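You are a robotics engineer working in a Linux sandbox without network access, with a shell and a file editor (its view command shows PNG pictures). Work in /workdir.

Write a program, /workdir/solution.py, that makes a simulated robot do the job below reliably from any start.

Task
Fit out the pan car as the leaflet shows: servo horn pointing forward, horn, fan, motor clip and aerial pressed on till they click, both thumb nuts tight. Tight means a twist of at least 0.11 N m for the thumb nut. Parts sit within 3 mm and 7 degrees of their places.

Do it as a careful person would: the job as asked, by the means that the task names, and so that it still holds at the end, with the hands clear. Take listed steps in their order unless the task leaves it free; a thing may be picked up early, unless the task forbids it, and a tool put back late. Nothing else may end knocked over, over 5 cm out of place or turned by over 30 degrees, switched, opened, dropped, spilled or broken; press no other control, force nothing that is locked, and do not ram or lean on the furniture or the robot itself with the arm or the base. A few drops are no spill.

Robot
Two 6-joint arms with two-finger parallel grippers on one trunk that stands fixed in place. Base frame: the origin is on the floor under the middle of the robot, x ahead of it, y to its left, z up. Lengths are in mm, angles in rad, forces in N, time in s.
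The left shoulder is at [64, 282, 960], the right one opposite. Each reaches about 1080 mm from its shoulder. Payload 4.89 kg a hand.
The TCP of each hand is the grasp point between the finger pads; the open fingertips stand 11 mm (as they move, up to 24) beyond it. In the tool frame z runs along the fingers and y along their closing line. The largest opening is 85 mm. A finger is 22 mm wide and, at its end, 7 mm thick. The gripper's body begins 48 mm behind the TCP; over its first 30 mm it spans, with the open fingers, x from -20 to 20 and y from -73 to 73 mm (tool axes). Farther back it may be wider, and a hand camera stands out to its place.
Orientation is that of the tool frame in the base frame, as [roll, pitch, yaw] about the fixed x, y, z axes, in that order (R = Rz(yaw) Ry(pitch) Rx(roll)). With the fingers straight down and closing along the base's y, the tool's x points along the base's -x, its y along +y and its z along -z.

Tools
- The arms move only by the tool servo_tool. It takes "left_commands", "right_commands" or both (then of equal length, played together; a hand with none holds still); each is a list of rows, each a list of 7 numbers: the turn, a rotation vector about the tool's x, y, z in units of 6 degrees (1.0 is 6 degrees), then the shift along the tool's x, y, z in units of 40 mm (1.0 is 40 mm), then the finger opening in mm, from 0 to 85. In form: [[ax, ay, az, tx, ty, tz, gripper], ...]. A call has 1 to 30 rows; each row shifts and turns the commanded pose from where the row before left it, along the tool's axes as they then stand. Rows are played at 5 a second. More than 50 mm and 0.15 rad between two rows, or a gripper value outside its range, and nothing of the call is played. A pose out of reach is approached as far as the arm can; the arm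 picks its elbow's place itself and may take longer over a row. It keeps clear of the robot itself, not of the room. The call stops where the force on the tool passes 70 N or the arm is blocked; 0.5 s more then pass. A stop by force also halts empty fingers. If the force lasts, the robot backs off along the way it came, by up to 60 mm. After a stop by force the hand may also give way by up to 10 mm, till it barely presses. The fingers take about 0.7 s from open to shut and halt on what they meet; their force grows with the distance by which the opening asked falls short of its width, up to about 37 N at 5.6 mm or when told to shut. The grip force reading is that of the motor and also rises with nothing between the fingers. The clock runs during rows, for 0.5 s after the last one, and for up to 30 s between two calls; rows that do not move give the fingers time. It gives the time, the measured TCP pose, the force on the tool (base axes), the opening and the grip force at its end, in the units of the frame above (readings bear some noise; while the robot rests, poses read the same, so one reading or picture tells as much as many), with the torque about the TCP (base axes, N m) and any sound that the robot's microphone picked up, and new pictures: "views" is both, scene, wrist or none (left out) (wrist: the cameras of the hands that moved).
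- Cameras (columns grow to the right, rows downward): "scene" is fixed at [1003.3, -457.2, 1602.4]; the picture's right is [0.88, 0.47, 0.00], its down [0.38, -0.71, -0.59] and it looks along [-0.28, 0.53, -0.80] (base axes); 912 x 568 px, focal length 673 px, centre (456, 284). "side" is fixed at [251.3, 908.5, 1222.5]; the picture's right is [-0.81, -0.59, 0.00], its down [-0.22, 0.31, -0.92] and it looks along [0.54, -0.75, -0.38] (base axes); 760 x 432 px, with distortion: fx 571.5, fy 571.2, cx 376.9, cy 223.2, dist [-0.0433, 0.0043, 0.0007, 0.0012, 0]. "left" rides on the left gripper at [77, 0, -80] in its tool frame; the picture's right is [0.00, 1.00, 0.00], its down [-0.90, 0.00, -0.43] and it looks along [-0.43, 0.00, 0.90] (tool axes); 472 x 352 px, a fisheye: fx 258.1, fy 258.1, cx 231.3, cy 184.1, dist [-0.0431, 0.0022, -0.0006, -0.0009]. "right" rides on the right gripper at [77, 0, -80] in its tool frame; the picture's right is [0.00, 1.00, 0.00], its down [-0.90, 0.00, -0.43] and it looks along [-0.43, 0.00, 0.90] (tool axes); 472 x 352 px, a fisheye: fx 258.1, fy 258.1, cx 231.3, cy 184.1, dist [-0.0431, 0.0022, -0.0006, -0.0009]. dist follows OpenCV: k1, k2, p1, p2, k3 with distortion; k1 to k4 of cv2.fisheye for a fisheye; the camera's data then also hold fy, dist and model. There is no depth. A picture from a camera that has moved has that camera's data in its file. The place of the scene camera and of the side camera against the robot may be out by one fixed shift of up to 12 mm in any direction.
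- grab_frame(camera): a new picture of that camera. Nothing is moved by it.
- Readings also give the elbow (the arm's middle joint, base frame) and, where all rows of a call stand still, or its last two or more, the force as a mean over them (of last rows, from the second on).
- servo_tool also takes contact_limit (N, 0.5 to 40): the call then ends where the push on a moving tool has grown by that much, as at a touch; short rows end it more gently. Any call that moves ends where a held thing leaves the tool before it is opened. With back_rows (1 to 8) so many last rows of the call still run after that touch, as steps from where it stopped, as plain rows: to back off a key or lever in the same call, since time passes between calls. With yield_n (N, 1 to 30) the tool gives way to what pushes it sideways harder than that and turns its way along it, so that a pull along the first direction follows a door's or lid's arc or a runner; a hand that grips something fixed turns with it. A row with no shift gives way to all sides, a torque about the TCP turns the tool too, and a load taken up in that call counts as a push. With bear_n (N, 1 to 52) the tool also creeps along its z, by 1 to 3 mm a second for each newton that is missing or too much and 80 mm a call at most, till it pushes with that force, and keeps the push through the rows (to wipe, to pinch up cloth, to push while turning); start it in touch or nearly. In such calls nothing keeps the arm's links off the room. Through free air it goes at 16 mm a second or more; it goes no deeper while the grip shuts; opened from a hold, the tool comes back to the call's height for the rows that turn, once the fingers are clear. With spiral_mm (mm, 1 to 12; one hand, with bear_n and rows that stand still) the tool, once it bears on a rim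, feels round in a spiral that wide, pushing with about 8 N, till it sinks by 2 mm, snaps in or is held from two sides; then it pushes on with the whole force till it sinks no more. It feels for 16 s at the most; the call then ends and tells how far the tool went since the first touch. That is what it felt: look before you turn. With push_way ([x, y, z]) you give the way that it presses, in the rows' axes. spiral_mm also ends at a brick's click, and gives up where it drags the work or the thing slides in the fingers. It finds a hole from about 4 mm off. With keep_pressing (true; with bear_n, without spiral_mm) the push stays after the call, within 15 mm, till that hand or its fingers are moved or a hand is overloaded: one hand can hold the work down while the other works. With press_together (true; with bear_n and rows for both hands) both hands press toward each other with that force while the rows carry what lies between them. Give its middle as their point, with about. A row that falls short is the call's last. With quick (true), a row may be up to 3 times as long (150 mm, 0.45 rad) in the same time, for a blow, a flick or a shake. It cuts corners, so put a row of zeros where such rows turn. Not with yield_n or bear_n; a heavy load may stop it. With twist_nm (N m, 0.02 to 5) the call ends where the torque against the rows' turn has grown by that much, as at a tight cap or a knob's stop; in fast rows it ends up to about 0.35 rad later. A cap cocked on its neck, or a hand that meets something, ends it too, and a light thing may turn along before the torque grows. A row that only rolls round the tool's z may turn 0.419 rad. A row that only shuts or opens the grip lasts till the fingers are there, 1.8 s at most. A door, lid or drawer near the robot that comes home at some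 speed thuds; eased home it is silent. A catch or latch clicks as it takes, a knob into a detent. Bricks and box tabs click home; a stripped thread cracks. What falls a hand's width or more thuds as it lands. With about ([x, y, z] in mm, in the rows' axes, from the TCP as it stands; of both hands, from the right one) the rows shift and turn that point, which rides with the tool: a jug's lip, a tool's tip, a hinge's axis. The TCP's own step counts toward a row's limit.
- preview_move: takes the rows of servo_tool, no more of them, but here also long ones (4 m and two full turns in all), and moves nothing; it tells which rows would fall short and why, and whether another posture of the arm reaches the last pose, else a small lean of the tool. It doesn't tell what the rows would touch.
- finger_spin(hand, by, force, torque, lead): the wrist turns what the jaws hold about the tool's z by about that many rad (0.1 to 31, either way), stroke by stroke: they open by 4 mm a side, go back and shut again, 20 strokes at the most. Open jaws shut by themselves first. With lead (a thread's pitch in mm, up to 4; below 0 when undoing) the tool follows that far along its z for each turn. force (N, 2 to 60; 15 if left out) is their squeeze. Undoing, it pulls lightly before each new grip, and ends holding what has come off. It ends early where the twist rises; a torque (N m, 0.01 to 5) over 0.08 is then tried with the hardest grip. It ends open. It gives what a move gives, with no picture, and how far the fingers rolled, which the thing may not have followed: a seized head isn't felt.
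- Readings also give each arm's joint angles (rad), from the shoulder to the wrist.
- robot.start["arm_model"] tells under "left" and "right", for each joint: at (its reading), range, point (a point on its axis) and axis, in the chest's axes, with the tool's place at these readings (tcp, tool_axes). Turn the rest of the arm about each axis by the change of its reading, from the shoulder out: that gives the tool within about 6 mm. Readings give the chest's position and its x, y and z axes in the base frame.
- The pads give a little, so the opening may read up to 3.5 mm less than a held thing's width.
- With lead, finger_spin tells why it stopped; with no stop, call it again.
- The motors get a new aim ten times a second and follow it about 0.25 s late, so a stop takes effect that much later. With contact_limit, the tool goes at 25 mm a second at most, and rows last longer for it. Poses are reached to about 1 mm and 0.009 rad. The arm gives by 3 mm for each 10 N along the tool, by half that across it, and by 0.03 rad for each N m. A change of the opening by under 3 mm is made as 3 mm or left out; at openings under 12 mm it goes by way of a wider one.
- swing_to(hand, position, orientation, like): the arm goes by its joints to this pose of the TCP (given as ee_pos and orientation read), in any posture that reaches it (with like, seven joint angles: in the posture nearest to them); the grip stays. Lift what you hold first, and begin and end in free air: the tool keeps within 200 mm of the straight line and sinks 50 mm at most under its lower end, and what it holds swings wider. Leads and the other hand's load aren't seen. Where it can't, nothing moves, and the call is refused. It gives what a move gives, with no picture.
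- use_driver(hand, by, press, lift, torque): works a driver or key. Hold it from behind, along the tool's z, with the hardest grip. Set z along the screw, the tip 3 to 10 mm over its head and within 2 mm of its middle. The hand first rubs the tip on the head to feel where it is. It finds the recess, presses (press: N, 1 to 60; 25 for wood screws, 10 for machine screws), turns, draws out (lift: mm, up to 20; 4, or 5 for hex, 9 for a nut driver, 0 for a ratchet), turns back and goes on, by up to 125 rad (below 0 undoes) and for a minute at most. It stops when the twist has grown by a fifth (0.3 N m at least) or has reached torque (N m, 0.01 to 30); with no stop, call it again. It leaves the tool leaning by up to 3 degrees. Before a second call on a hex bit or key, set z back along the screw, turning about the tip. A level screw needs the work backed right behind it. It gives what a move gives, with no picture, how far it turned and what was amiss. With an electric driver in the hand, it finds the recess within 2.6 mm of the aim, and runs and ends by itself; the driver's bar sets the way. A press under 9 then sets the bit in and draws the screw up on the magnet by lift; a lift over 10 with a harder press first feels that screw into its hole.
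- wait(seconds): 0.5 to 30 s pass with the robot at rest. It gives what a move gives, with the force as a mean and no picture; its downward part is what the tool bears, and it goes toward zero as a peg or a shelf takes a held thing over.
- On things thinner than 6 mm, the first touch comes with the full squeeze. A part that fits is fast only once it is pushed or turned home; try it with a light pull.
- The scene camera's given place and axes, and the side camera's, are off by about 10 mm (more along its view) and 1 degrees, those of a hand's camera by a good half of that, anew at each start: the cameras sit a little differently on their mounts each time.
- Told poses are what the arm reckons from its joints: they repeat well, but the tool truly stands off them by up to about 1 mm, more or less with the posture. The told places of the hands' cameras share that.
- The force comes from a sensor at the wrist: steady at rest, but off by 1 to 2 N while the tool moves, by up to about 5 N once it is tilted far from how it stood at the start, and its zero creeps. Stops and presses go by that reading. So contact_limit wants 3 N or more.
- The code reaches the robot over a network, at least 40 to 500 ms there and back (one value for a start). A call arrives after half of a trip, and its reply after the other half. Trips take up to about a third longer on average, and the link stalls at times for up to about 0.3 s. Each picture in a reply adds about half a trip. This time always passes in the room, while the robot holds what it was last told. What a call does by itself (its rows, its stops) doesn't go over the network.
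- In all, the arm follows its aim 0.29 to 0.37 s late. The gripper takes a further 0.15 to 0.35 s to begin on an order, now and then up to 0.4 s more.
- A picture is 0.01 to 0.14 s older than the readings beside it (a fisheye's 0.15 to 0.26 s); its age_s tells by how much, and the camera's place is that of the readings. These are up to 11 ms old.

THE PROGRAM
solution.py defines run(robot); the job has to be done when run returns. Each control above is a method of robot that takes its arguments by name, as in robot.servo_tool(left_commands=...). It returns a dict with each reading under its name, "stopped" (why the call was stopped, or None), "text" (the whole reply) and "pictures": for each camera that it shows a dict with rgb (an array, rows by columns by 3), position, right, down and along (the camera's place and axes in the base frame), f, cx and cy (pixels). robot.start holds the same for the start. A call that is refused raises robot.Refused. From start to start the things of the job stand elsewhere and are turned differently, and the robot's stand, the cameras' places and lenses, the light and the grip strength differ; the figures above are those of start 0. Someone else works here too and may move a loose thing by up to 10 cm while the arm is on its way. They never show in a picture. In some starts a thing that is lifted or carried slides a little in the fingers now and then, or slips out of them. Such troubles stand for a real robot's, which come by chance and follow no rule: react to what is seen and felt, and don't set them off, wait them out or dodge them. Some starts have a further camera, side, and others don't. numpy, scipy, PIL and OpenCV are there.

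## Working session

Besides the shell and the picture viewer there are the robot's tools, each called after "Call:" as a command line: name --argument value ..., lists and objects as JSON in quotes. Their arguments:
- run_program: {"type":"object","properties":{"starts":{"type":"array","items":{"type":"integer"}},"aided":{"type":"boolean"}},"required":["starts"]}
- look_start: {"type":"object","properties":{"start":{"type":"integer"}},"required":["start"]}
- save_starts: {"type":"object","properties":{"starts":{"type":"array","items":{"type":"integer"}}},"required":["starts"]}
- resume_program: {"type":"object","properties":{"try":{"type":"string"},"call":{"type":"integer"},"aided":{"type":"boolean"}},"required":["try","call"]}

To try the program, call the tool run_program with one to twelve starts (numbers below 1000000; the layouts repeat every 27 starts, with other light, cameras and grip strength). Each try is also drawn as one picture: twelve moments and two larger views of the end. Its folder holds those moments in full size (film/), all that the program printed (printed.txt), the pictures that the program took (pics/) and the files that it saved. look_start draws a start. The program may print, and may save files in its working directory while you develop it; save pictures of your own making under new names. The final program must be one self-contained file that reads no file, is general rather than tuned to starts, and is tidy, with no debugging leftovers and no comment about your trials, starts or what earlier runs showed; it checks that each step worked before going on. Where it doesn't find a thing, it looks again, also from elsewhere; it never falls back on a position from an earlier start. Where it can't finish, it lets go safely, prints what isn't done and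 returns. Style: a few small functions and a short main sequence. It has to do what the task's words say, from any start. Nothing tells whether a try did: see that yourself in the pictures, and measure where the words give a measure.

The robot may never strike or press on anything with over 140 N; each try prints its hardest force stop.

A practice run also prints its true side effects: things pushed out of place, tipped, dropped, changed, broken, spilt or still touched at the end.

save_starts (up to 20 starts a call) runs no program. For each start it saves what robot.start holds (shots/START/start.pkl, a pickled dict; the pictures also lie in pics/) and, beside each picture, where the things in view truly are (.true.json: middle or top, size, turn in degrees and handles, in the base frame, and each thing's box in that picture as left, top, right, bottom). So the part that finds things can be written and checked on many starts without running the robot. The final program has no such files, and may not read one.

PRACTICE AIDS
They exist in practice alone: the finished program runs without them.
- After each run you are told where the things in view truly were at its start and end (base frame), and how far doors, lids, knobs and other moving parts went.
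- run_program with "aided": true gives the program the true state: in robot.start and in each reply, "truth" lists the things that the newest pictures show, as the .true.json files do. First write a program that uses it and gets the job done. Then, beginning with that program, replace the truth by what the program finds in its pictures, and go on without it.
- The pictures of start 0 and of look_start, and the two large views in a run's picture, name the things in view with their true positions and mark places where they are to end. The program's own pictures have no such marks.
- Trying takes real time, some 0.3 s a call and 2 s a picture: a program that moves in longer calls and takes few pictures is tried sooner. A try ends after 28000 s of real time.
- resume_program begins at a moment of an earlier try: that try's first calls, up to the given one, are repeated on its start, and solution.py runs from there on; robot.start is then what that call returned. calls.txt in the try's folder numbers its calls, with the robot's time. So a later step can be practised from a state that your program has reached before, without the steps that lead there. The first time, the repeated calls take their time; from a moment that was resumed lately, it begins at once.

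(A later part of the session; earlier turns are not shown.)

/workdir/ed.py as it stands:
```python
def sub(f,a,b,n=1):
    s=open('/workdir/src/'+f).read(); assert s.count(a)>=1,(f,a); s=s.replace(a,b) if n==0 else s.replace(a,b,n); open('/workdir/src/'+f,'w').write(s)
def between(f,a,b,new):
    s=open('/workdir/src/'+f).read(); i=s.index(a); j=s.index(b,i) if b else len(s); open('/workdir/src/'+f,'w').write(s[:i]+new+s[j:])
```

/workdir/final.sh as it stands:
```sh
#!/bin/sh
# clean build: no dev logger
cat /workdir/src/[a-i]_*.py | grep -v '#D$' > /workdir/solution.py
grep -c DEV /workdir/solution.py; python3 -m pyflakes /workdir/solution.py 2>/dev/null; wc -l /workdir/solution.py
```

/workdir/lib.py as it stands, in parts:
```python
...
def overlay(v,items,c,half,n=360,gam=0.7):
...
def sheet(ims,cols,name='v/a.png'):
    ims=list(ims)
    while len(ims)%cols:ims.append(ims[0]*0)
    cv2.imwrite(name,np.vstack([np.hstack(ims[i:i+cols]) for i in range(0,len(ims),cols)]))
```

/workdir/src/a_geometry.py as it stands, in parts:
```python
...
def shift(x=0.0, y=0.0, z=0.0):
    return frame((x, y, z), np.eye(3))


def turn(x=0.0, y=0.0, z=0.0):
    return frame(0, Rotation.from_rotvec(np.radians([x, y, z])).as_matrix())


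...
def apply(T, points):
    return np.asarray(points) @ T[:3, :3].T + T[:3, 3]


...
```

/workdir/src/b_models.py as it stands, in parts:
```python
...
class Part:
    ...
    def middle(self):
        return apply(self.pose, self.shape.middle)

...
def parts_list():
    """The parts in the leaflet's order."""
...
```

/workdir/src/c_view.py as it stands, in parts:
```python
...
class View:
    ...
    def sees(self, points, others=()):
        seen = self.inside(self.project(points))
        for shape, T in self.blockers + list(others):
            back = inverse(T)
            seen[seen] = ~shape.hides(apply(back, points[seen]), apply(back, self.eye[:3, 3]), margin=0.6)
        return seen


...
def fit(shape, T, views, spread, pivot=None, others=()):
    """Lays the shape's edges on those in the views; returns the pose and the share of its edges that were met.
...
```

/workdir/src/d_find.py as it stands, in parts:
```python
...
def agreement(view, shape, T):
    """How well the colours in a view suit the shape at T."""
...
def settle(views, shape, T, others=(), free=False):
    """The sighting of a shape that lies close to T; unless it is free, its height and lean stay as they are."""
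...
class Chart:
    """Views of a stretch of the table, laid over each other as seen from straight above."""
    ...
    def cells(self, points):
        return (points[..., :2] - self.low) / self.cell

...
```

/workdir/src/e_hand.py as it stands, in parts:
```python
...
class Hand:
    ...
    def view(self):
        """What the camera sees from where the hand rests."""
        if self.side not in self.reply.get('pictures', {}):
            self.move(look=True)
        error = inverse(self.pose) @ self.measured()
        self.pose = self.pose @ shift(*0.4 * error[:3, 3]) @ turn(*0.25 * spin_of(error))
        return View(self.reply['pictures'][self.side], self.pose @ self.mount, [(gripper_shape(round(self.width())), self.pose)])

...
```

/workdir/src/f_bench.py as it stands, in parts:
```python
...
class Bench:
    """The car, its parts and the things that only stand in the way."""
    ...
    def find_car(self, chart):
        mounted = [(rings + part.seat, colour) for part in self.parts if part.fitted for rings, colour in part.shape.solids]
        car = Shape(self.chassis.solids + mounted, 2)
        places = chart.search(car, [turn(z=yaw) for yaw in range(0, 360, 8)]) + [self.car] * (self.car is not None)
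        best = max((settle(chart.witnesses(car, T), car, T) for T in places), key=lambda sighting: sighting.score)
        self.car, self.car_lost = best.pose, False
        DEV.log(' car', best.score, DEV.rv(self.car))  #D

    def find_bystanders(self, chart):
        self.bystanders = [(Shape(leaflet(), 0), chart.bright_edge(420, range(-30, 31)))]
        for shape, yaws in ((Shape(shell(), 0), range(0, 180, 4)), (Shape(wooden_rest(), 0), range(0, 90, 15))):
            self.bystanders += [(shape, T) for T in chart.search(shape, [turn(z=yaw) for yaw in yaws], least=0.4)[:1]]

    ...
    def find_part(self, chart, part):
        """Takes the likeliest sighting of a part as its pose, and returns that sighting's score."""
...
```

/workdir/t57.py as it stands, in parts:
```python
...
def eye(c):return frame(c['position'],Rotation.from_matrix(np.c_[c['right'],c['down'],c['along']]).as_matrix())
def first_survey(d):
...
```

View /workdir/v/a.png

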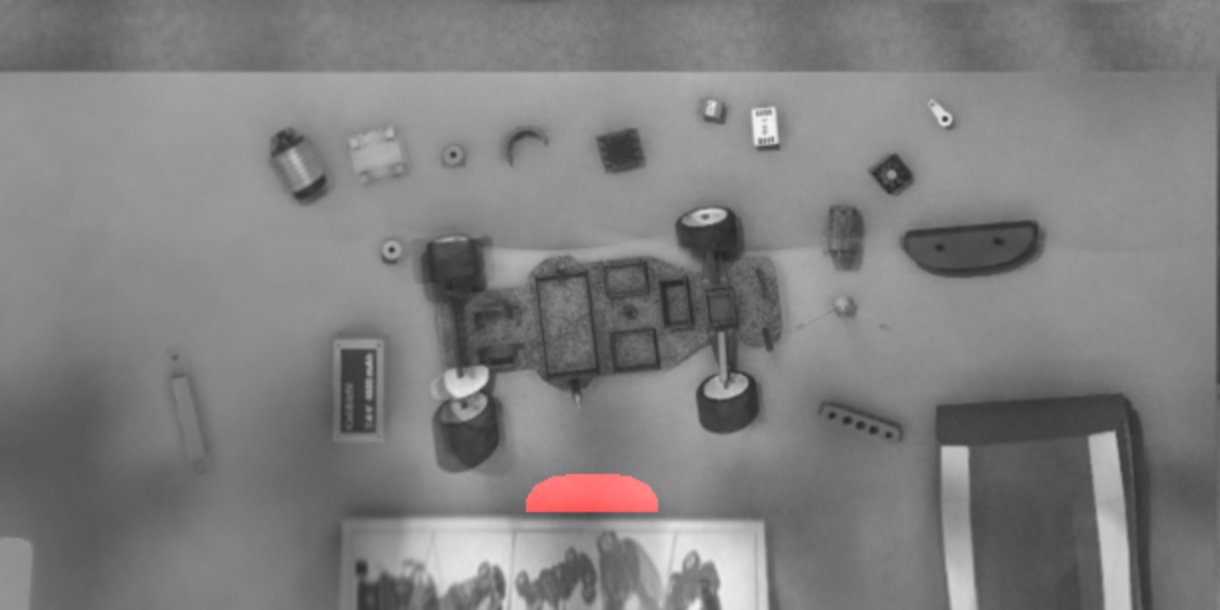

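```bash
cd /workdir && export OMP_NUM_THREADS=1 && for d in runs/02[78]_* runs/03[5789]_*; do grep -m1 "find foam" $d/dev.txt | sed 's/ find foam bumper //; s/\] .*/]/' | tr '\n' ' '; done; echo; grep -n -A8 "^def foam" src/b_models.py; cat > t58.py <<'EOF'
from t57 import *
views=first_survey('runs/041_start2017');sh=parts_list()[12].shape
T=shift(831.94,549.79,740)@turn(z=5);fine=Chart(views,(590,-420),(1200,800),2);ims=[]
for v in sorted(views,key=lambda v:-v.sees(apply(T,sh.corners)).mean()/np.linalg.norm(v.eye[:3,3]-T[:3,3]))[:3]:
    s=settle([v],sh,T);P,met=fit(sh,s.pose,[v],(.8,.8,.01,.01,.01,1));print(s.score,met,agreement(v,sh,P),v.sees(apply(P,sh.points)).mean(),DEV.rv(P));ims.append(overlay(v,[(sh,P)],P[:3,3],90,420))
sheet(ims,3)
EOF
python3 t58.py
```

```text
[0.52 0.17 0.26 0.07 0.25] [0.58 0.31 0.26 0.29 0.29] [0.61 0.16 0.05 0.09 0.28] [0.61 0.27 0.24 0.18 0.  ] [0.63 0.29 0.27 0.18 0.01] [0.58 0.18 0.27 0.22] [0.41 0.28 0.26 0.24 0.1 ] [0.73 0.27 0.26 0.1  0.29] [0.61 0.26 0.34 0.25 0.19] [0.6  0.22] [0.54 0.21 0.21] [0.68 0.   0.27 0.13 0.15] [0.44 0.27 0.25 0.28 0.25] [0.54 0.2  0.13 0.33 0.24] [0.43 0.24 0.25 0.26 0.31] [0.6  0.22 0.27 0.21 0.24] [0.65 0.29] [0.28 0.28 0.43 0.2  0.27] [0.55 0.13 0.27 0.11 0.15] [0.7  0.27 0.28 0.26 0.18] [0.31 0.26 0.27 0.2  0.14] [0.58 0.18 0.22 0.28 0.21] [0.62 0.2  0.27 0.26 0.32] [0.6  0.33 0.27 0.3  0.2 ] [0.61 0.27 0.17 0.25 0.15] [0.65 0.26] [0.6  0.22 0.27 0.15 0.22] [0.25 0.27 0.41 0.18 0.27] [0.69 0.24 0.3  0.23] [0.56 0.1  0.29 0.11 0.26] [0.69 0.27 0.06 0.2 ] [0.7  0.27 0.25 0.28 0.19] [0.63 0.22 0.29 0.26 0.33] [0.61 0.33 0.25 0.29 0.24] [0.6  0.28 0.19 0.25 0.15] [0.6  0.22 0.27 0.15] [0.46 0.28 0.31 0.28 0.13] [0.75 0.26 0.25 0.32 0.38] [0.58 0.21] [0.58 0.23 0.2 ] [0.56 0.12 0.26 0.12 0.27] [0.63 0.28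 0.26 0.16 0.15] [0.58 0.23 0.18] [0.68 0.26 0.   0.29 0.2 ] [0.61 0.18 0.21 0.37 0.21] [0.42 0.26 0.28 0.25 0.16] [0.58 0.13 0.25 0.09 0.11] [0.74 0.27 0.28 0.35] [0.52 0.26 0.12 0.18 0.17] 
62:def foam():
63-    outline = mirrored([(-12.9, 64.8), (-0.8, 65.7), (11.9, 57.3), (21.6, 38), (24.8, 14.5)])
64-    return [prism(outline, 0, 17.6, 'carbon')] + [mark(circle(3.7, 0, y, 12), 17.6, 'hole') for y in (-30, 30)]
65-
66-
67-def brace():
68-    return ([prism(mirrored([(8.9, 36), (6, 39.7), (-6, 39.7), (-8.9, 36)]), 0, 8.6, 'green')]
69-            + [mark(circle(r, 0, y, 12), 8.6) for r, y in ((3.6, -30), (4.5, -14), (4.5, 0), (4.5, 14), (3.6, 30))])
70-
0.7100495874820917 0.6564403872305999 0.76924795 1.0 [830.93 549.61 740.     0.    -0.     4.94]
0.306969236911717 0.5612773960902461 0.28480983 0.5845070422535211 [831.91 549.67 740.    -0.     0.     4.85]
0.5549140200201367 0.4911314892371537 0.66796744 0.9342723004694836 [830.98 550.47 740.     0.    -0.     5.03]
```

View /workdir/v/a.png

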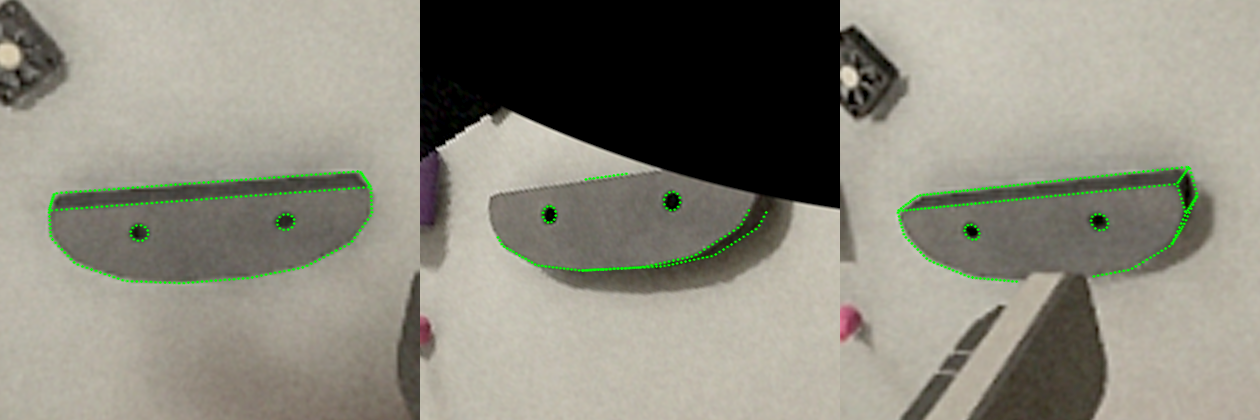

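```bash
cd /workdir && export OMP_NUM_THREADS=1 && python3 - <<'EOF'
from ed import *
between('d_find.py', "        corners = apply(T, shape.corners)\n        if len(self.views) == 2:", "    def cells(", '''        corners, middle = apply(T, shape.corners), apply(T, shape.middle)
        if len(self.views) == 2:
            return [view for view in self.views if view.sees(corners, others).mean() > 0.25] or self.views
        return [max(self.views, key=lambda view: view.sees(corners).mean() ** 4 / np.linalg.norm(view.eye[:3, 3] - middle))]

''')
EOF
cat > t59.py <<'EOF'
from t57 import *
DEV.log=lambda *a:0
runs=(sorted(glob.glob('runs/041_*'))+['runs/035_start1000','runs/035_start1007','runs/038_start1003','runs/027_start30','runs/039_start1008','runs/028_start32'])[int(sys.argv[1])::2]
for d in runs:
    views=first_survey(d);bench=Bench();truth=None
    coarse,fine=Chart(views,(590,-420),(1240,860),4),Chart(views,(590,-420),(1200,800),2)
    bench.find_bystanders(coarse);bench.find_car(coarse);sc={}
    for part in sorted(bench.parts,key=lambda part:(part.name=='foam bumper',-np.ptp(part.shape.corners))):sc[part.name]=bench.find_part(fine,part)
    print(d[5:],'car',DEV.rv(bench.car)[[0,1,5]].round(),'foam %.2f'%sc['foam bumper'],bench.parts[12].middle()[:2].round(),'min',min(sc,key=sc.get),round(min(sc.values()),2),flush=True)
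EOF
(python3 t59.py 0 > v/c0.txt 2>&1 & python3 t59.py 1 > v/c1.txt 2>&1; wait); cat v/c0.txt v/c1.txt | sort
```

```text
027_start30 car [857. 157.  87.] foam 0.61 [861. 400.] min servo 0.49
028_start32 car [853. 201.  90.] foam 0.61 [722. 570.] min servo 0.48
035_start1000 car [853. 105.  87.] foam 0.66 [961. 353.] min servo 0.44
035_start1007 car [892. 211.  87.] foam 0.57 [873. 440.] min servo 0.45
038_start1003 car [843. 174.  90.] foam 0.75 [821. 593.] min horn 0.52
039_start1008 car [845. 118.  90.] foam 0.61 [871. 379.] min servo 0.31
041_start2006 car [892. 212.  87.] foam 0.53 [872. 441.] min servo 0.44
041_start2009 car [852. 270.  86.] foam 0.55 [896. 513.] min servo 0.38
041_start2012 car [844. 266.  90.] foam 0.67 [860. 522.] min speed controller 0.46
041_start2014 car [889. 246.  95.] foam 0.39 [853. 647.] min foam bumper 0.39
041_start2015 car [895. 317.  90.] foam 0.71 [947. 564.] min speed controller 0.46
041_start2016 car [925. 160.  84.] foam 0.68 [911. 401.] min horn 0.44
041_start2017 car [908. 186.  97.] foam 0.47 [836. 557.] min foam bumper 0.47
041_start2018 car [844. 216.  90.] foam 0.54 [913. 483.] min servo 0.48
041_start2019 car [843. 118.  90.] foam 0.64 [868. 337.] min servo 0.44
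041_start2020 car [848. 129.  86.] foam 0.46 [654. 342.] min right thumb nut 0.4
```

```bash
cd /workdir && ./final.sh && cp -r src bak/src_047 && cp solution.py bak/final_047.py && awk 'length>130' solution.py | wc -l && python3 -c "
import runpy;m=runpy.run_path('solution.py');print('run' in m)" && md5sum solution.py
```

```text
0
1721 /workdir/solution.py
0
True
b0b6d9b3945aa4312bda69bc38e5c24f  solution.py
```

Call:
run_program --starts '[2021,2022,2023,2024,2025,2026,2027,2028,2029,2045]'

```text
start 2021: the program ran to its end; ended at 1412 s after 441 calls; force stops 0; side effects: none; picture: runs/042_start2021/film.png
truly, at the start (base frame, mm): pan car chassis middle [895.0, 166.0, 769.0], turned -90.0 degrees; steering servo middle [744.0, 314.0, 761.0], turned 27.0 degrees; radio receiver middle [1037.0, 265.0, 748.0], turned -67.0 degrees; speed controller middle [729.0, -43.0, 752.0], turned 53.0 degrees; lap transponder middle [814.0, 535.0, 747.0], turned -4.0 degrees; short race battery middle [941.0, -58.0, 752.0], turned 102.0 degrees; battery strap middle [1089.0, -191.0, 745.0], turned 18.0 degrees; foam bumper middle [907.0, 398.0, 749.0], turned -88.0 degrees; bumper brace middle [741.0, 402.0, 744.0], turned 143.0 degrees; brushless motor middle [757.0, -126.0, 758.0], turned -35.0 degrees; servo horn middle [695.0, 132.0, 745.0], turned 20.0 degrees; cooling fan middle [717.0, 78.0, 745.0], turned -50.0 degrees; motor clip middle [822.0, -254.0, 747.0], turned 176.0 degrees; aerial mast middle [900.0, 486.0, 782.0], turned -73.0 degrees; thumb nut middle [940.0, -141.0, 746.0], turned -16.0 degrees; thumb nut middle [918.0, -191.0, 746.0], turned -132.0 degrees
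truly, at the end (base frame, mm): pan car chassis middle [893.0, 167.0, 769.0], turned -90.0 degrees; steering servo middle [883.0, 238.0, 770.0], turned -90.0 degrees; radio receiver middle [855.0, 190.0, 757.0], turned -90.0 degrees; speed controller middle [927.0, 190.0, 761.0], turned 90.0 degrees; lap transponder middle [893.0, 280.0, 767.0], turned -90.0 degrees; short race battery middle [893.0, 126.0, 762.0], turned 90.0 degrees; battery strap middle [894.0, 126.0, 779.0], turned 90.0 degrees; foam bumper middle [893.0, 328.0, 758.0], turned -90.0 degrees; bumper brace middle [893.0, 322.0, 771.0], turned 90.0 degrees; brushless motor middle [899.0, 58.0, 769.0], turned -90.0 degrees; servo horn middle [894.0, 247.0, 792.0], turned -91.0 degrees; cooling fan middle [927.0, 190.0, 774.0], turned 0.0 degrees; motor clip middle [874.0, 58.0, 780.0], turned 90.0 degrees; aerial mast middle [889.0, 190.0, 794.0], turned -88.0 degrees; thumb nut middle [833.0, 126.0, 784.0], turned -1.0 degrees; thumb nut middle [953.0, 126.0, 784.0], turned -122.0 degrees
The car is fitted out.

start 2022: the program ran to its end; ended at 1068 s after 357 calls; force stops 0; side effects: none; picture: runs/042_start2022/film.png
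truly, at the start (base frame, mm): pan car chassis middle [845.0, 216.0, 769.0], turned -90.0 degrees; steering servo middle [935.0, 525.0, 761.0], turned 71.0 degrees; radio receiver middle [764.0, 600.0, 748.0], turned -177.0 degrees; speed controller middle [701.0, 65.0, 752.0], turned -126.0 degrees; lap transponder middle [651.0, 404.0, 747.0], turned -111.0 degrees; short race battery middle [913.0, -33.0, 752.0], turned 62.0 degrees; battery strap middle [825.0, -155.0, 745.0], turned 90.0 degrees; foam bumper middle [1123.0, 413.0, 749.0], turned -78.0 degrees; bumper brace middle [745.0, 436.0, 744.0], turned -98.0 degrees; brushless motor middle [814.0, -237.0, 758.0], turned -62.0 degrees; servo horn middle [707.0, 364.0, 745.0], turned -124.0 degrees; cooling fan middle [722.0, -104.0, 745.0], turned 75.0 degrees; motor clip middle [690.0, 250.0, 747.0], turned 133.0 degrees; aerial mast middle [797.0, 540.0, 782.0], turned -73.0 degrees; thumb nut middle [974.0, 155.0, 746.0], turned 69.0 degrees; thumb nut middle [700.0, 165.0, 746.0], turned -26.0 degrees
truly, at the end (base frame, mm): pan car chassis middle [844.0, 215.0, 769.0], turned -90.0 degrees; steering servo middle [834.0, 287.0, 770.0], turned -90.0 degrees; radio receiver middle [807.0, 239.0, 757.0], turned 90.0 degrees; speed controller middle [879.0, 239.0, 761.0], turned 90.0 degrees; lap transponder middle [844.0, 330.0, 767.0], turned -90.0 degrees; short race battery middle [844.0, 175.0, 762.0], turned 90.0 degrees; battery strap middle [844.0, 174.0, 779.0], turned 90.0 degrees; foam bumper middle [843.0, 377.0, 758.0], turned -90.0 degrees; bumper brace middle [844.0, 371.0, 771.0], turned -90.0 degrees; brushless motor middle [851.0, 107.0, 769.0], turned -90.0 degrees; servo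 horn middle [844.0, 295.0, 792.0], turned -89.0 degrees; cooling fan middle [879.0, 239.0, 774.0], turned 91.0 degrees; motor clip middle [826.0, 107.0, 780.0], turned -90.0 degrees; aerial mast middle [840.0, 239.0, 794.0], turned -88.0 degrees; thumb nut middle [785.0, 175.0, 784.0], turned 60.0 degrees; thumb nut middle [905.0, 175.0, 784.0], turned -29.0 degrees
The car is fitted out.

start 2023: the program ran to its end; ended at 1234 s after 415 calls; force stops 0; side effects: none; picture: runs/042_start2023/film.png
truly, at the start (base frame, mm): pan car chassis middle [862.0, 207.0, 769.0], turned -90.0 degrees; steering servo middle [897.0, 598.0, 761.0], turned 143.0 degrees; radio receiver middle [655.0, 190.0, 748.0], turned -154.0 degrees; speed controller middle [679.0, 393.0, 752.0], turned 178.0 degrees; lap transponder middle [690.0, 469.0, 747.0], turned -114.0 degrees; short race battery middle [934.0, -12.0, 752.0], turned -88.0 degrees; battery strap middle [931.0, -149.0, 745.0], turned 69.0 degrees; foam bumper middle [916.0, 443.0, 749.0], turned -76.0 degrees; bumper brace middle [867.0, 520.0, 744.0], turned -93.0 degrees; brushless motor middle [712.0, -67.0, 758.0], turned -90.0 degrees; servo horn middle [717.0, 348.0, 745.0], turned -166.0 degrees; cooling fan middle [713.0, 25.0, 745.0], turned 156.0 degrees; motor clip middle [914.0, -78.0, 747.0], turned 94.0 degrees; aerial mast middle [782.0, 545.0, 782.0], turned -97.0 degrees; thumb nut middle [766.0, -255.0, 746.0], turned 116.0 degrees; thumb nut middle [1010.0, 142.0, 746.0], turned -35.0 degrees
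truly, at the end (base frame, mm): pan car chassis middle [864.0, 209.0, 769.0], turned -90.0 degrees; steering servo middle [855.0, 281.0, 770.0], turned -90.0 degrees; radio receiver middle [827.0, 233.0, 757.0], turned -90.0 degrees; speed controller middle [898.0, 232.0, 761.0], turned 90.0 degrees; lap transponder middle [865.0, 323.0, 767.0], turned -92.0 degrees; short race battery middle [864.0, 168.0, 761.0], turned 90.0 degrees; battery strap middle [864.0, 168.0, 779.0], turned 90.0 degrees; foam bumper middle [865.0, 370.0, 758.0], turned -90.0 degrees; bumper brace middle [865.0, 364.0, 771.0], turned -90.0 degrees; brushless motor middle [870.0, 100.0, 769.0], turned -90.0 degrees; servo horn middle [865.0, 289.0, 792.0], turned -93.0 degrees; cooling fan middle [898.0, 232.0, 774.0], turned 180.0 degrees; motor clip middle [845.0, 100.0, 780.0], turned 90.0 degrees; aerial mast middle [860.0, 232.0, 794.0], turned -110.0 degrees; thumb nut middle [924.0, 168.0, 784.0], turned 150.0 degrees; thumb nut middle [804.0, 169.0, 784.0], turned -61.0 degrees
horn: it does not show in its seat
The car is fitted out.

start 2024: the program ran to its end; ended at 1128 s after 346 calls; force stops 0; side effects: none; picture: runs/042_start2024/film.png
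truly, at the start (base frame, mm): pan car chassis middle [875.0, 224.0, 769.0], turned 90.0 degrees; steering servo middle [661.0, 408.0, 761.0], turned 161.0 degrees; radio receiver middle [667.0, 286.0, 748.0], turned -72.0 degrees; speed controller middle [694.0, 30.0, 752.0], turned 39.0 degrees; lap transponder middle [728.0, 369.0, 747.0], turned -18.0 degrees; short race battery middle [947.0, -11.0, 752.0], turned -104.0 degrees; battery strap middle [910.0, -143.0, 745.0], turned 93.0 degrees; foam bumper middle [878.0, 489.0, 749.0], turned -63.0 degrees; bumper brace middle [712.0, 597.0, 744.0], turned -23.0 degrees; brushless motor middle [694.0, -142.0, 758.0], turned 139.0 degrees; servo horn middle [872.0, 629.0, 745.0], turned 137.0 degrees; cooling fan middle [689.0, -63.0, 745.0], turned -68.0 degrees; motor clip middle [691.0, 103.0, 747.0], turned 34.0 degrees; aerial mast middle [651.0, 505.0, 782.0], turned -77.0 degrees; thumb nut middle [790.0, -249.0, 746.0], turned -20.0 degrees; thumb nut middle [698.0, 193.0, 746.0], turned -62.0 degrees
truly, at the end (base frame, mm): pan car chassis middle [873.0, 225.0, 769.0], turned 89.0 degrees; steering servo middle [883.0, 153.0, 770.0], turned 89.0 degrees; radio receiver middle [911.0, 201.0, 757.0], turned -90.0 degrees; speed controller middle [839.0, 201.0, 761.0], turned 89.0 degrees; lap transponder middle [873.0, 110.0, 767.0], turned -91.0 degrees; short race battery middle [874.0, 265.0, 762.0], turned -90.0 degrees; battery strap middle [874.0, 266.0, 779.0], turned 89.0 degrees; foam bumper middle [872.0, 63.0, 758.0], turned 90.0 degrees; bumper brace middle [872.0, 69.0, 771.0], turned -91.0 degrees; brushless motor middle [868.0, 333.0, 769.0], turned 89.0 degrees; servo horn middle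 [873.0, 145.0, 792.0], turned 90.0 degrees; cooling fan middle [839.0, 201.0, 774.0], turned 0.0 degrees; motor clip middle [893.0, 333.0, 780.0], turned 90.0 degrees; aerial mast middle [877.0, 201.0, 794.0], turned -106.0 degrees; thumb nut middle [814.0, 266.0, 784.0], turned 21.0 degrees; thumb nut middle [934.0, 265.0, 784.0], turned -66.0 degrees
The car is fitted out.

start 2025: the program ran to its end; ended at 1173 s after 393 calls; force stops 0; side effects: none; picture: runs/042_start2025/film.png
truly, at the start (base frame, mm): pan car chassis middle [845.0, 216.0, 769.0], turned -90.0 degrees; steering servo middle [689.0, 465.0, 761.0], turned 0.0 degrees; radio receiver middle [666.0, 105.0, 748.0], turned 16.0 degrees; speed controller middle [670.0, 22.0, 752.0], turned 169.0 degrees; lap transponder middle [977.0, 362.0, 747.0], turned -42.0 degrees; short race battery middle [892.0, -10.0, 752.0], turned -89.0 degrees; battery strap middle [865.0, -122.0, 745.0], turned 172.0 degrees; foam bumper middle [950.0, 497.0, 749.0], turned -77.0 degrees; bumper brace middle [824.0, 545.0, 744.0], turned 153.0 degrees; brushless motor middle [742.0, -211.0, 758.0], turned -38.0 degrees; servo horn middle [986.0, 206.0, 745.0], turned -107.0 degrees; cooling fan middle [805.0, -136.0, 745.0], turned -153.0 degrees; motor clip middle [631.0, 219.0, 747.0], turned 76.0 degrees; aerial mast middle [704.0, 525.0, 782.0], turned -120.0 degrees; thumb nut middle [933.0, -103.0, 746.0], turned -33.0 degrees; thumb nut middle [912.0, -200.0, 746.0], turned -70.0 degrees
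truly, at the end (base frame, mm): pan car chassis middle [846.0, 214.0, 769.0], turned -90.0 degrees; steering servo middle [836.0, 285.0, 770.0], turned -90.0 degrees; radio receiver middle [808.0, 237.0, 757.0], turned 90.0 degrees; speed controller middle [880.0, 238.0, 761.0], turned -90.0 degrees; lap transponder middle [846.0, 328.0, 767.0], turned -89.0 degrees; short race battery middle [845.0, 173.0, 762.0], turned -90.0 degrees; battery strap middle [846.0, 173.0, 779.0], turned 90.0 degrees; foam bumper middle [847.0, 375.0, 758.0], turned -90.0 degrees; bumper brace middle [846.0, 369.0, 771.0], turned 90.0 degrees; brushless motor middle [852.0, 105.0, 769.0], turned -90.0 degrees; servo horn middle [846.0, 293.0, 792.0], turned -88.0 degrees; cooling fan middle [880.0, 238.0, 774.0], turned -90.0 degrees; motor clip middle [828.0, 105.0, 781.0], turned 90.0 degrees; aerial mast middle [842.0, 237.0, 794.0], turned -137.0 degrees; thumb nut middle [786.0, 173.0, 784.0], turned -5.0 degrees; thumb nut middle [906.0, 173.0, 784.0], turned -39.0 degrees
aerial: it slipped from the fingers
aerial: stopped in row 2 (left hand): the held thing left the tool; the commanded pose is now the measured one
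aerial: it does not show in its seat
aerial: it does not show in its seat
The car is fitted out.

start 2026: the program ran to its end; ended at 1219 s after 390 calls; force stops 0; side effects: none; picture: runs/042_start2026/film.png
truly, at the start (base frame, mm): pan car chassis middle [854.0, 107.0, 769.0], turned -93.0 degrees; steering servo middle [695.0, 360.0, 761.0], turned 80.0 degrees; radio receiver middle [665.0, 463.0, 748.0], turned 169.0 degrees; speed controller middle [699.0, 37.0, 752.0], turned -36.0 degrees; lap transponder middle [671.0, -123.0, 747.0], turned 64.0 degrees; short race battery middle [844.0, -311.0, 752.0], turned 81.0 degrees; battery strap middle [716.0, -71.0, 745.0], turned 175.0 degrees; foam bumper middle [963.0, 353.0, 749.0], turned -88.0 degrees; bumper brace middle [905.0, 427.0, 744.0], turned -93.0 degrees; brushless motor middle [1026.0, -214.0, 758.0], turned -27.0 degrees; servo horn middle [1009.0, 421.0, 745.0], turned 149.0 degrees; cooling fan middle [804.0, -214.0, 745.0], turned -12.0 degrees; motor clip middle [653.0, 246.0, 747.0], turned 20.0 degrees; aerial mast middle [670.0, 419.0, 782.0], turned -116.0 degrees; thumb nut middle [968.0, -202.0, 746.0], turned -60.0 degrees; thumb nut middle [890.0, -100.0, 746.0], turned -67.0 degrees
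truly, at the end (base frame, mm): pan car chassis middle [841.0, 112.0, 769.0], turned -93.0 degrees; steering servo middle [835.0, 184.0, 770.0], turned -93.0 degrees; radio receiver middle [805.0, 138.0, 757.0], turned 87.0 degrees; speed controller middle [876.0, 134.0, 761.0], turned -93.0 degrees; lap transponder middle [847.0, 226.0, 767.0], turned 87.0 degrees; short race battery middle [838.0, 72.0, 762.0], turned 87.0 degrees; battery strap middle [839.0, 72.0, 779.0], turned -93.0 degrees; foam bumper middle [849.0, 273.0, 758.0], turned -93.0 degrees; bumper brace middle [849.0, 267.0, 771.0], turned -93.0 degrees; brushless motor middle [842.0, 3.0, 769.0], turned -93.0 degrees; servo horn middle [845.0, 192.0, 792.0], turned -94.0 degrees; cooling fan middle [876.0, 134.0, 774.0], turned -3.0 degrees; motor clip middle [816.0, 5.0, 780.0], turned -93.0 degrees; aerial mast middle [838.0, 136.0, 794.0], turned -146.0 degrees; thumb nut middle [779.0, 75.0, 784.0], turned -37.0 degrees; thumb nut middle [898.0, 68.0, 784.0], turned -115.0 degrees
The car is fitted out.

start 2027: the program ran to its end; ended at 1271 s after 407 calls; force stops 0; side effects: none; picture: runs/042_start2027/film.png
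truly, at the start (base frame, mm): pan car chassis middle [845.0, 266.0, 769.0], turned -90.0 degrees; steering servo middle [685.0, 489.0, 761.0], turned 28.0 degrees; radio receiver middle [706.0, 375.0, 748.0], turned 81.0 degrees; speed controller middle [688.0, 555.0, 752.0], turned -19.0 degrees; lap transponder middle [648.0, 345.0, 747.0], turned -52.0 degrees; short race battery middle [927.0, 15.0, 752.0], turned -15.0 degrees; battery strap middle [635.0, 87.0, 745.0], turned 176.0 degrees; foam bumper middle [970.0, 518.0, 749.0], turned 82.0 degrees; bumper brace middle [855.0, 591.0, 744.0], turned -95.0 degrees; brushless motor middle [687.0, 67.0, 758.0], turned -175.0 degrees; servo horn middle [772.0, 520.0, 745.0], turned 149.0 degrees; cooling fan middle [689.0, 294.0, 745.0], turned -62.0 degrees; motor clip middle [782.0, -122.0, 747.0], turned 150.0 degrees; aerial mast middle [762.0, 568.0, 782.0], turned -56.0 degrees; thumb nut middle [994.0, -52.0, 746.0], turned -67.0 degrees; thumb nut middle [858.0, -118.0, 746.0], turned -106.0 degrees
truly, at the end (base frame, mm): pan car chassis middle [844.0, 265.0, 769.0], turned -90.0 degrees; steering servo middle [834.0, 336.0, 770.0], turned -90.0 degrees; radio receiver middle [806.0, 288.0, 757.0], turned 90.0 degrees; speed controller middle [878.0, 289.0, 761.0], turned -90.0 degrees; lap transponder middle [843.0, 379.0, 767.0], turned -90.0 degrees; short race battery middle [845.0, 225.0, 761.0], turned -90.0 degrees; battery strap middle [845.0, 224.0, 779.0], turned -89.0 degrees; foam bumper middle [843.0, 426.0, 758.0], turned -90.0 degrees; bumper brace middle [842.0, 420.0, 771.0], turned -89.0 degrees; brushless motor middle [850.0, 156.0, 769.0], turned -90.0 degrees; servo horn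 middle [843.0, 345.0, 792.0], turned -87.0 degrees; cooling fan middle [878.0, 289.0, 774.0], turned -89.0 degrees; motor clip middle [826.0, 156.0, 780.0], turned 90.0 degrees; aerial mast middle [840.0, 288.0, 794.0], turned -80.0 degrees; thumb nut middle [784.0, 224.0, 784.0], turned -38.0 degrees; thumb nut middle [904.0, 225.0, 784.0], turned -89.0 degrees
motor clip: it slipped from the fingers
The car is fitted out.

start 2028: the program ran to its end; ended at 1103 s after 373 calls; force stops 0; side effects: none; picture: runs/042_start2028/film.png
truly, at the start (base frame, mm): pan car chassis middle [858.0, 155.0, 769.0], turned -93.0 degrees; steering servo middle [697.0, 10.0, 761.0], turned 65.0 degrees; radio receiver middle [671.0, 365.0, 748.0], turned 179.0 degrees; speed controller middle [702.0, 294.0, 752.0], turned 74.0 degrees; lap transponder middle [829.0, 485.0, 747.0], turned -123.0 degrees; short race battery middle [829.0, -226.0, 752.0], turned 134.0 degrees; battery strap middle [927.0, -164.0, 745.0], turned 8.0 degrees; foam bumper middle [862.0, 399.0, 749.0], turned -91.0 degrees; bumper brace middle [792.0, 557.0, 744.0], turned 82.0 degrees; brushless motor middle [697.0, -192.0, 758.0], turned 18.0 degrees; servo horn middle [736.0, 515.0, 745.0], turned 0.0 degrees; cooling fan middle [681.0, -115.0, 745.0], turned -163.0 degrees; motor clip middle [867.0, -64.0, 747.0], turned 27.0 degrees; aerial mast middle [701.0, 417.0, 782.0], turned -61.0 degrees; thumb nut middle [708.0, -40.0, 746.0], turned -1.0 degrees; thumb nut middle [993.0, -22.0, 746.0], turned 41.0 degrees
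truly, at the end (base frame, mm): pan car chassis middle [857.0, 155.0, 769.0], turned -93.0 degrees; steering servo middle [850.0, 227.0, 770.0], turned -93.0 degrees; radio receiver middle [820.0, 180.0, 757.0], turned 87.0 degrees; speed controller middle [892.0, 176.0, 761.0], turned 87.0 degrees; lap transponder middle [862.0, 269.0, 767.0], turned -93.0 degrees; short race battery middle [855.0, 114.0, 762.0], turned 87.0 degrees; battery strap middle [855.0, 114.0, 779.0], turned 87.0 degrees; foam bumper middle [865.0, 316.0, 758.0], turned -93.0 degrees; bumper brace middle [864.0, 311.0, 771.0], turned 87.0 degrees; brushless motor middle [857.0, 46.0, 769.0], turned -93.0 degrees; servo horn middle [860.0, 235.0, 792.0], turned -89.0 degrees; cooling fan middle [892.0, 176.0, 774.0], turned -93.0 degrees; motor clip middle [833.0, 47.0, 780.0], turned 87.0 degrees; aerial mast middle [854.0, 178.0, 794.0], turned -80.0 degrees; thumb nut middle [795.0, 117.0, 784.0], turned 24.0 degrees; thumb nut middle [915.0, 111.0, 784.0], turned 81.0 degrees
The car is fitted out.

start 2029: the program ran to its end; ended at 1243 s after 379 calls; force stops 0; side effects: none; picture: runs/042_start2029/film.png
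truly, at the start (base frame, mm): pan car chassis middle [844.0, 173.0, 769.0], turned -90.0 degrees; steering servo middle [737.0, 396.0, 761.0], turned -20.0 degrees; radio receiver middle [661.0, 328.0, 748.0], turned -72.0 degrees; speed controller middle [666.0, 191.0, 752.0], turned -89.0 degrees; lap transponder middle [765.0, -143.0, 747.0], turned -59.0 degrees; short race battery middle [891.0, -75.0, 752.0], turned 77.0 degrees; battery strap middle [984.0, -188.0, 745.0], turned 6.0 degrees; foam bumper middle [821.0, 592.0, 749.0], turned -93.0 degrees; bumper brace middle [926.0, 421.0, 744.0], turned 161.0 degrees; brushless motor middle [731.0, -254.0, 758.0], turned 20.0 degrees; servo horn middle [662.0, 251.0, 745.0], turned -27.0 degrees; cooling fan middle [714.0, -32.0, 745.0], turned 88.0 degrees; motor clip middle [643.0, -102.0, 747.0], turned -105.0 degrees; aerial mast middle [836.0, 484.0, 782.0], turned -62.0 degrees; thumb nut middle [708.0, -133.0, 746.0], turned -5.0 degrees; thumb nut middle [807.0, -179.0, 746.0], turned -36.0 degrees
truly, at the end (base frame, mm): pan car chassis middle [844.0, 170.0, 769.0], turned -90.0 degrees; steering servo middle [835.0, 241.0, 770.0], turned -90.0 degrees; radio receiver middle [807.0, 194.0, 757.0], turned -90.0 degrees; speed controller middle [878.0, 193.0, 761.0], turned -90.0 degrees; lap transponder middle [845.0, 284.0, 767.0], turned -90.0 degrees; short race battery middle [845.0, 129.0, 762.0], turned 90.0 degrees; battery strap middle [844.0, 129.0, 779.0], turned 90.0 degrees; foam bumper middle [846.0, 332.0, 758.0], turned -90.0 degrees; bumper brace middle [845.0, 325.0, 771.0], turned 90.0 degrees; brushless motor middle [850.0, 61.0, 769.0], turned -90.0 degrees; servo horn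 middle [845.0, 250.0, 792.0], turned -90.0 degrees; cooling fan middle [878.0, 193.0, 774.0], turned 90.0 degrees; motor clip middle [825.0, 61.0, 780.0], turned 90.0 degrees; aerial mast middle [840.0, 193.0, 794.0], turned -74.0 degrees; thumb nut middle [904.0, 129.0, 784.0], turned 19.0 degrees; thumb nut middle [784.0, 130.0, 784.0], turned -28.0 degrees
servo: it slipped from the fingers
horn: it does not show in its seat
The car is fitted out.

start 2045: the program ran to its end; ended at 1189 s after 374 calls; force stops 0; side effects: none; picture: runs/042_start2045/film.png
truly, at the start (base frame, mm): pan car chassis middle [845.0, 216.0, 769.0], turned -90.0 degrees; steering servo middle [699.0, 464.0, 761.0], turned -176.0 degrees; radio receiver middle [792.0, 567.0, 748.0], turned -176.0 degrees; speed controller middle [670.0, 131.0, 752.0], turned -16.0 degrees; lap transponder middle [697.0, 58.0, 747.0], turned 88.0 degrees; short race battery middle [992.0, -115.0, 752.0], turned 2.0 degrees; battery strap middle [857.0, -171.0, 745.0], turned -37.0 degrees; foam bumper middle [914.0, 484.0, 749.0], turned -88.0 degrees; bumper brace middle [779.0, 427.0, 744.0], turned -90.0 degrees; brushless motor middle [903.0, -94.0, 758.0], turned -65.0 degrees; servo horn middle [797.0, 622.0, 745.0], turned -108.0 degrees; cooling fan middle [870.0, -23.0, 745.0], turned 130.0 degrees; motor clip middle [739.0, -98.0, 747.0], turned 74.0 degrees; aerial mast middle [859.0, 531.0, 782.0], turned -105.0 degrees; thumb nut middle [949.0, 6.0, 746.0], turned -179.0 degrees; thumb nut middle [718.0, -18.0, 746.0], turned 129.0 degrees
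truly, at the end (base frame, mm): pan car chassis middle [844.0, 213.0, 769.0], turned -89.0 degrees; steering servo middle [834.0, 285.0, 770.0], turned -89.0 degrees; radio receiver middle [806.0, 237.0, 757.0], turned 91.0 degrees; speed controller middle [878.0, 237.0, 761.0], turned -89.0 degrees; lap transponder middle [843.0, 327.0, 767.0], turned 91.0 degrees; short race battery middle [845.0, 173.0, 762.0], turned -89.0 degrees; battery strap middle [845.0, 172.0, 779.0], turned -89.0 degrees; foam bumper middle [843.0, 375.0, 758.0], turned -89.0 degrees; bumper brace middle [842.0, 368.0, 771.0], turned -89.0 degrees; brushless motor middle [852.0, 105.0, 769.0], turned -89.0 degrees; servo horn middle [844.0, 294.0, 792.0], turned -93.0 degrees; cooling fan middle [878.0, 237.0, 774.0], turned -179.0 degrees; motor clip middle [827.0, 105.0, 780.0], turned 91.0 degrees; aerial mast middle [840.0, 237.0, 794.0], turned -119.0 degrees; thumb nut middle [785.0, 172.0, 784.0], turned 152.0 degrees; thumb nut middle [905.0, 174.0, 784.0], turned 149.0 degrees
The car is fitted out.
```

```bash
cd /workdir && md5sum solution.py bak/final_047.py && wc -l solution.py && python3 -m py_compile solution.py && echo compiled && grep -nE "open\(|pickle|np\.load|imread|DEV|truth" solution.py | head; ls -d runs/042_* ; for d in runs/042_*; do echo "== $d"; cat $d/printed.txt | tail -n 15; done
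```

```text
b0b6d9b3945aa4312bda69bc38e5c24f  solution.py
b0b6d9b3945aa4312bda69bc38e5c24f  bak/final_047.py
1721 solution.py
compiled
runs/042_start2021
runs/042_start2022
runs/042_start2023
runs/042_start2024
runs/042_start2025
runs/042_start2026
runs/042_start2027
runs/042_start2028
runs/042_start2029
runs/042_start2045
== runs/042_start2021
The car is fitted out.
== runs/042_start2022
The car is fitted out.
== runs/042_start2023
horn: it does not show in its seat
The car is fitted out.
== runs/042_start2024
The car is fitted out.
== runs/042_start2025
aerial: it slipped from the fingers
aerial: stopped in row 2 (left hand): the held thing left the tool; the commanded pose is now the measured one
aerial: it does not show in its seat
aerial: it does not show in its seat
The car is fitted out.
== runs/042_start2026
The car is fitted out.
== runs/042_start2027
motor clip: it slipped from the fingers
The car is fitted out.
== runs/042_start2028
The car is fitted out.
== runs/042_start2029
servo: it slipped from the fingers
horn: it does not show in its seat
The car is fitted out.
== runs/042_start2045
The car is fitted out.
```

View /workdir/runs/042_start2025/film.png

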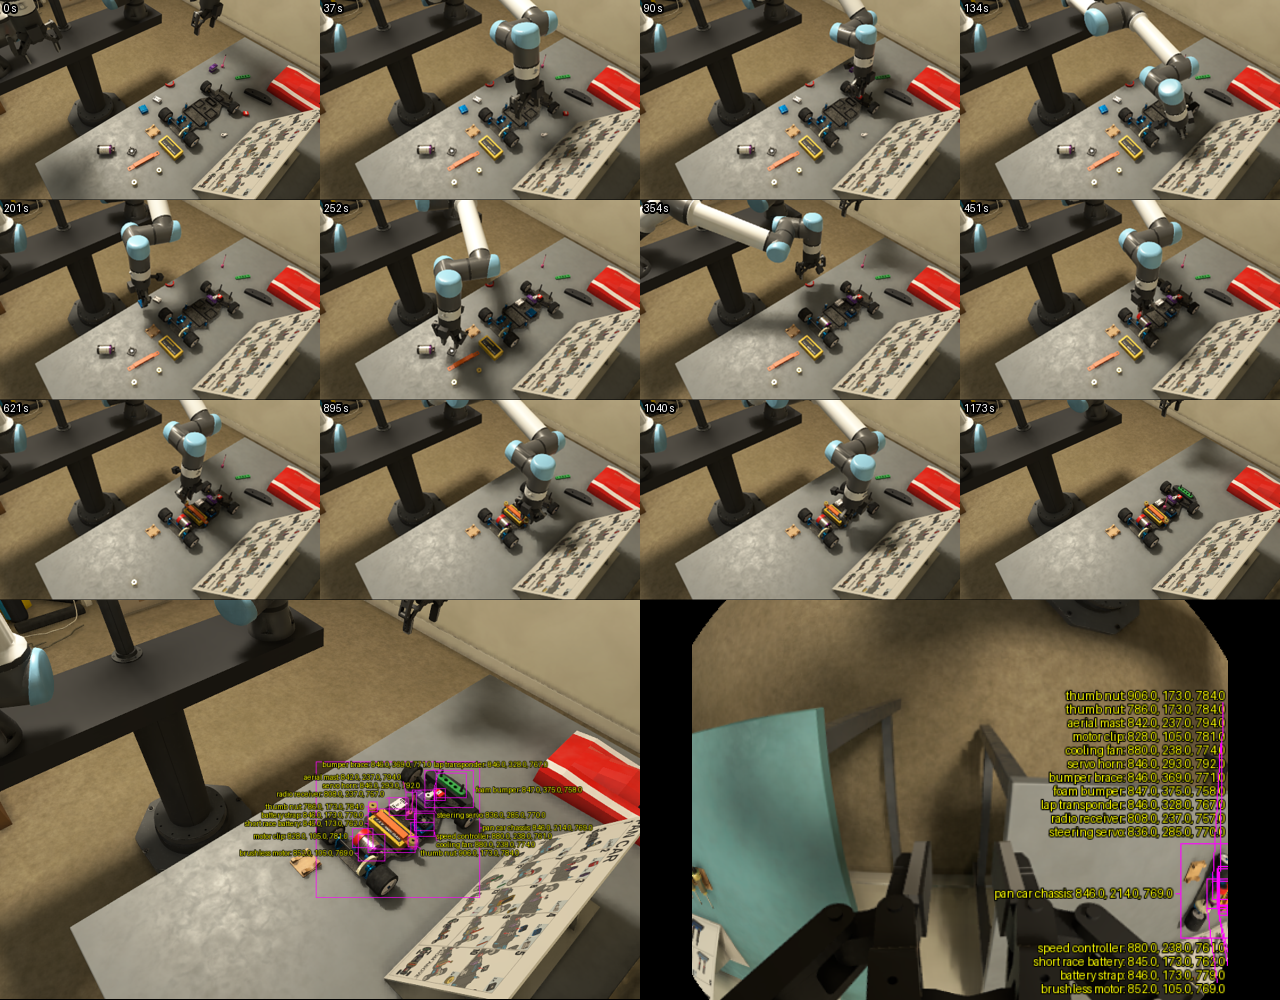

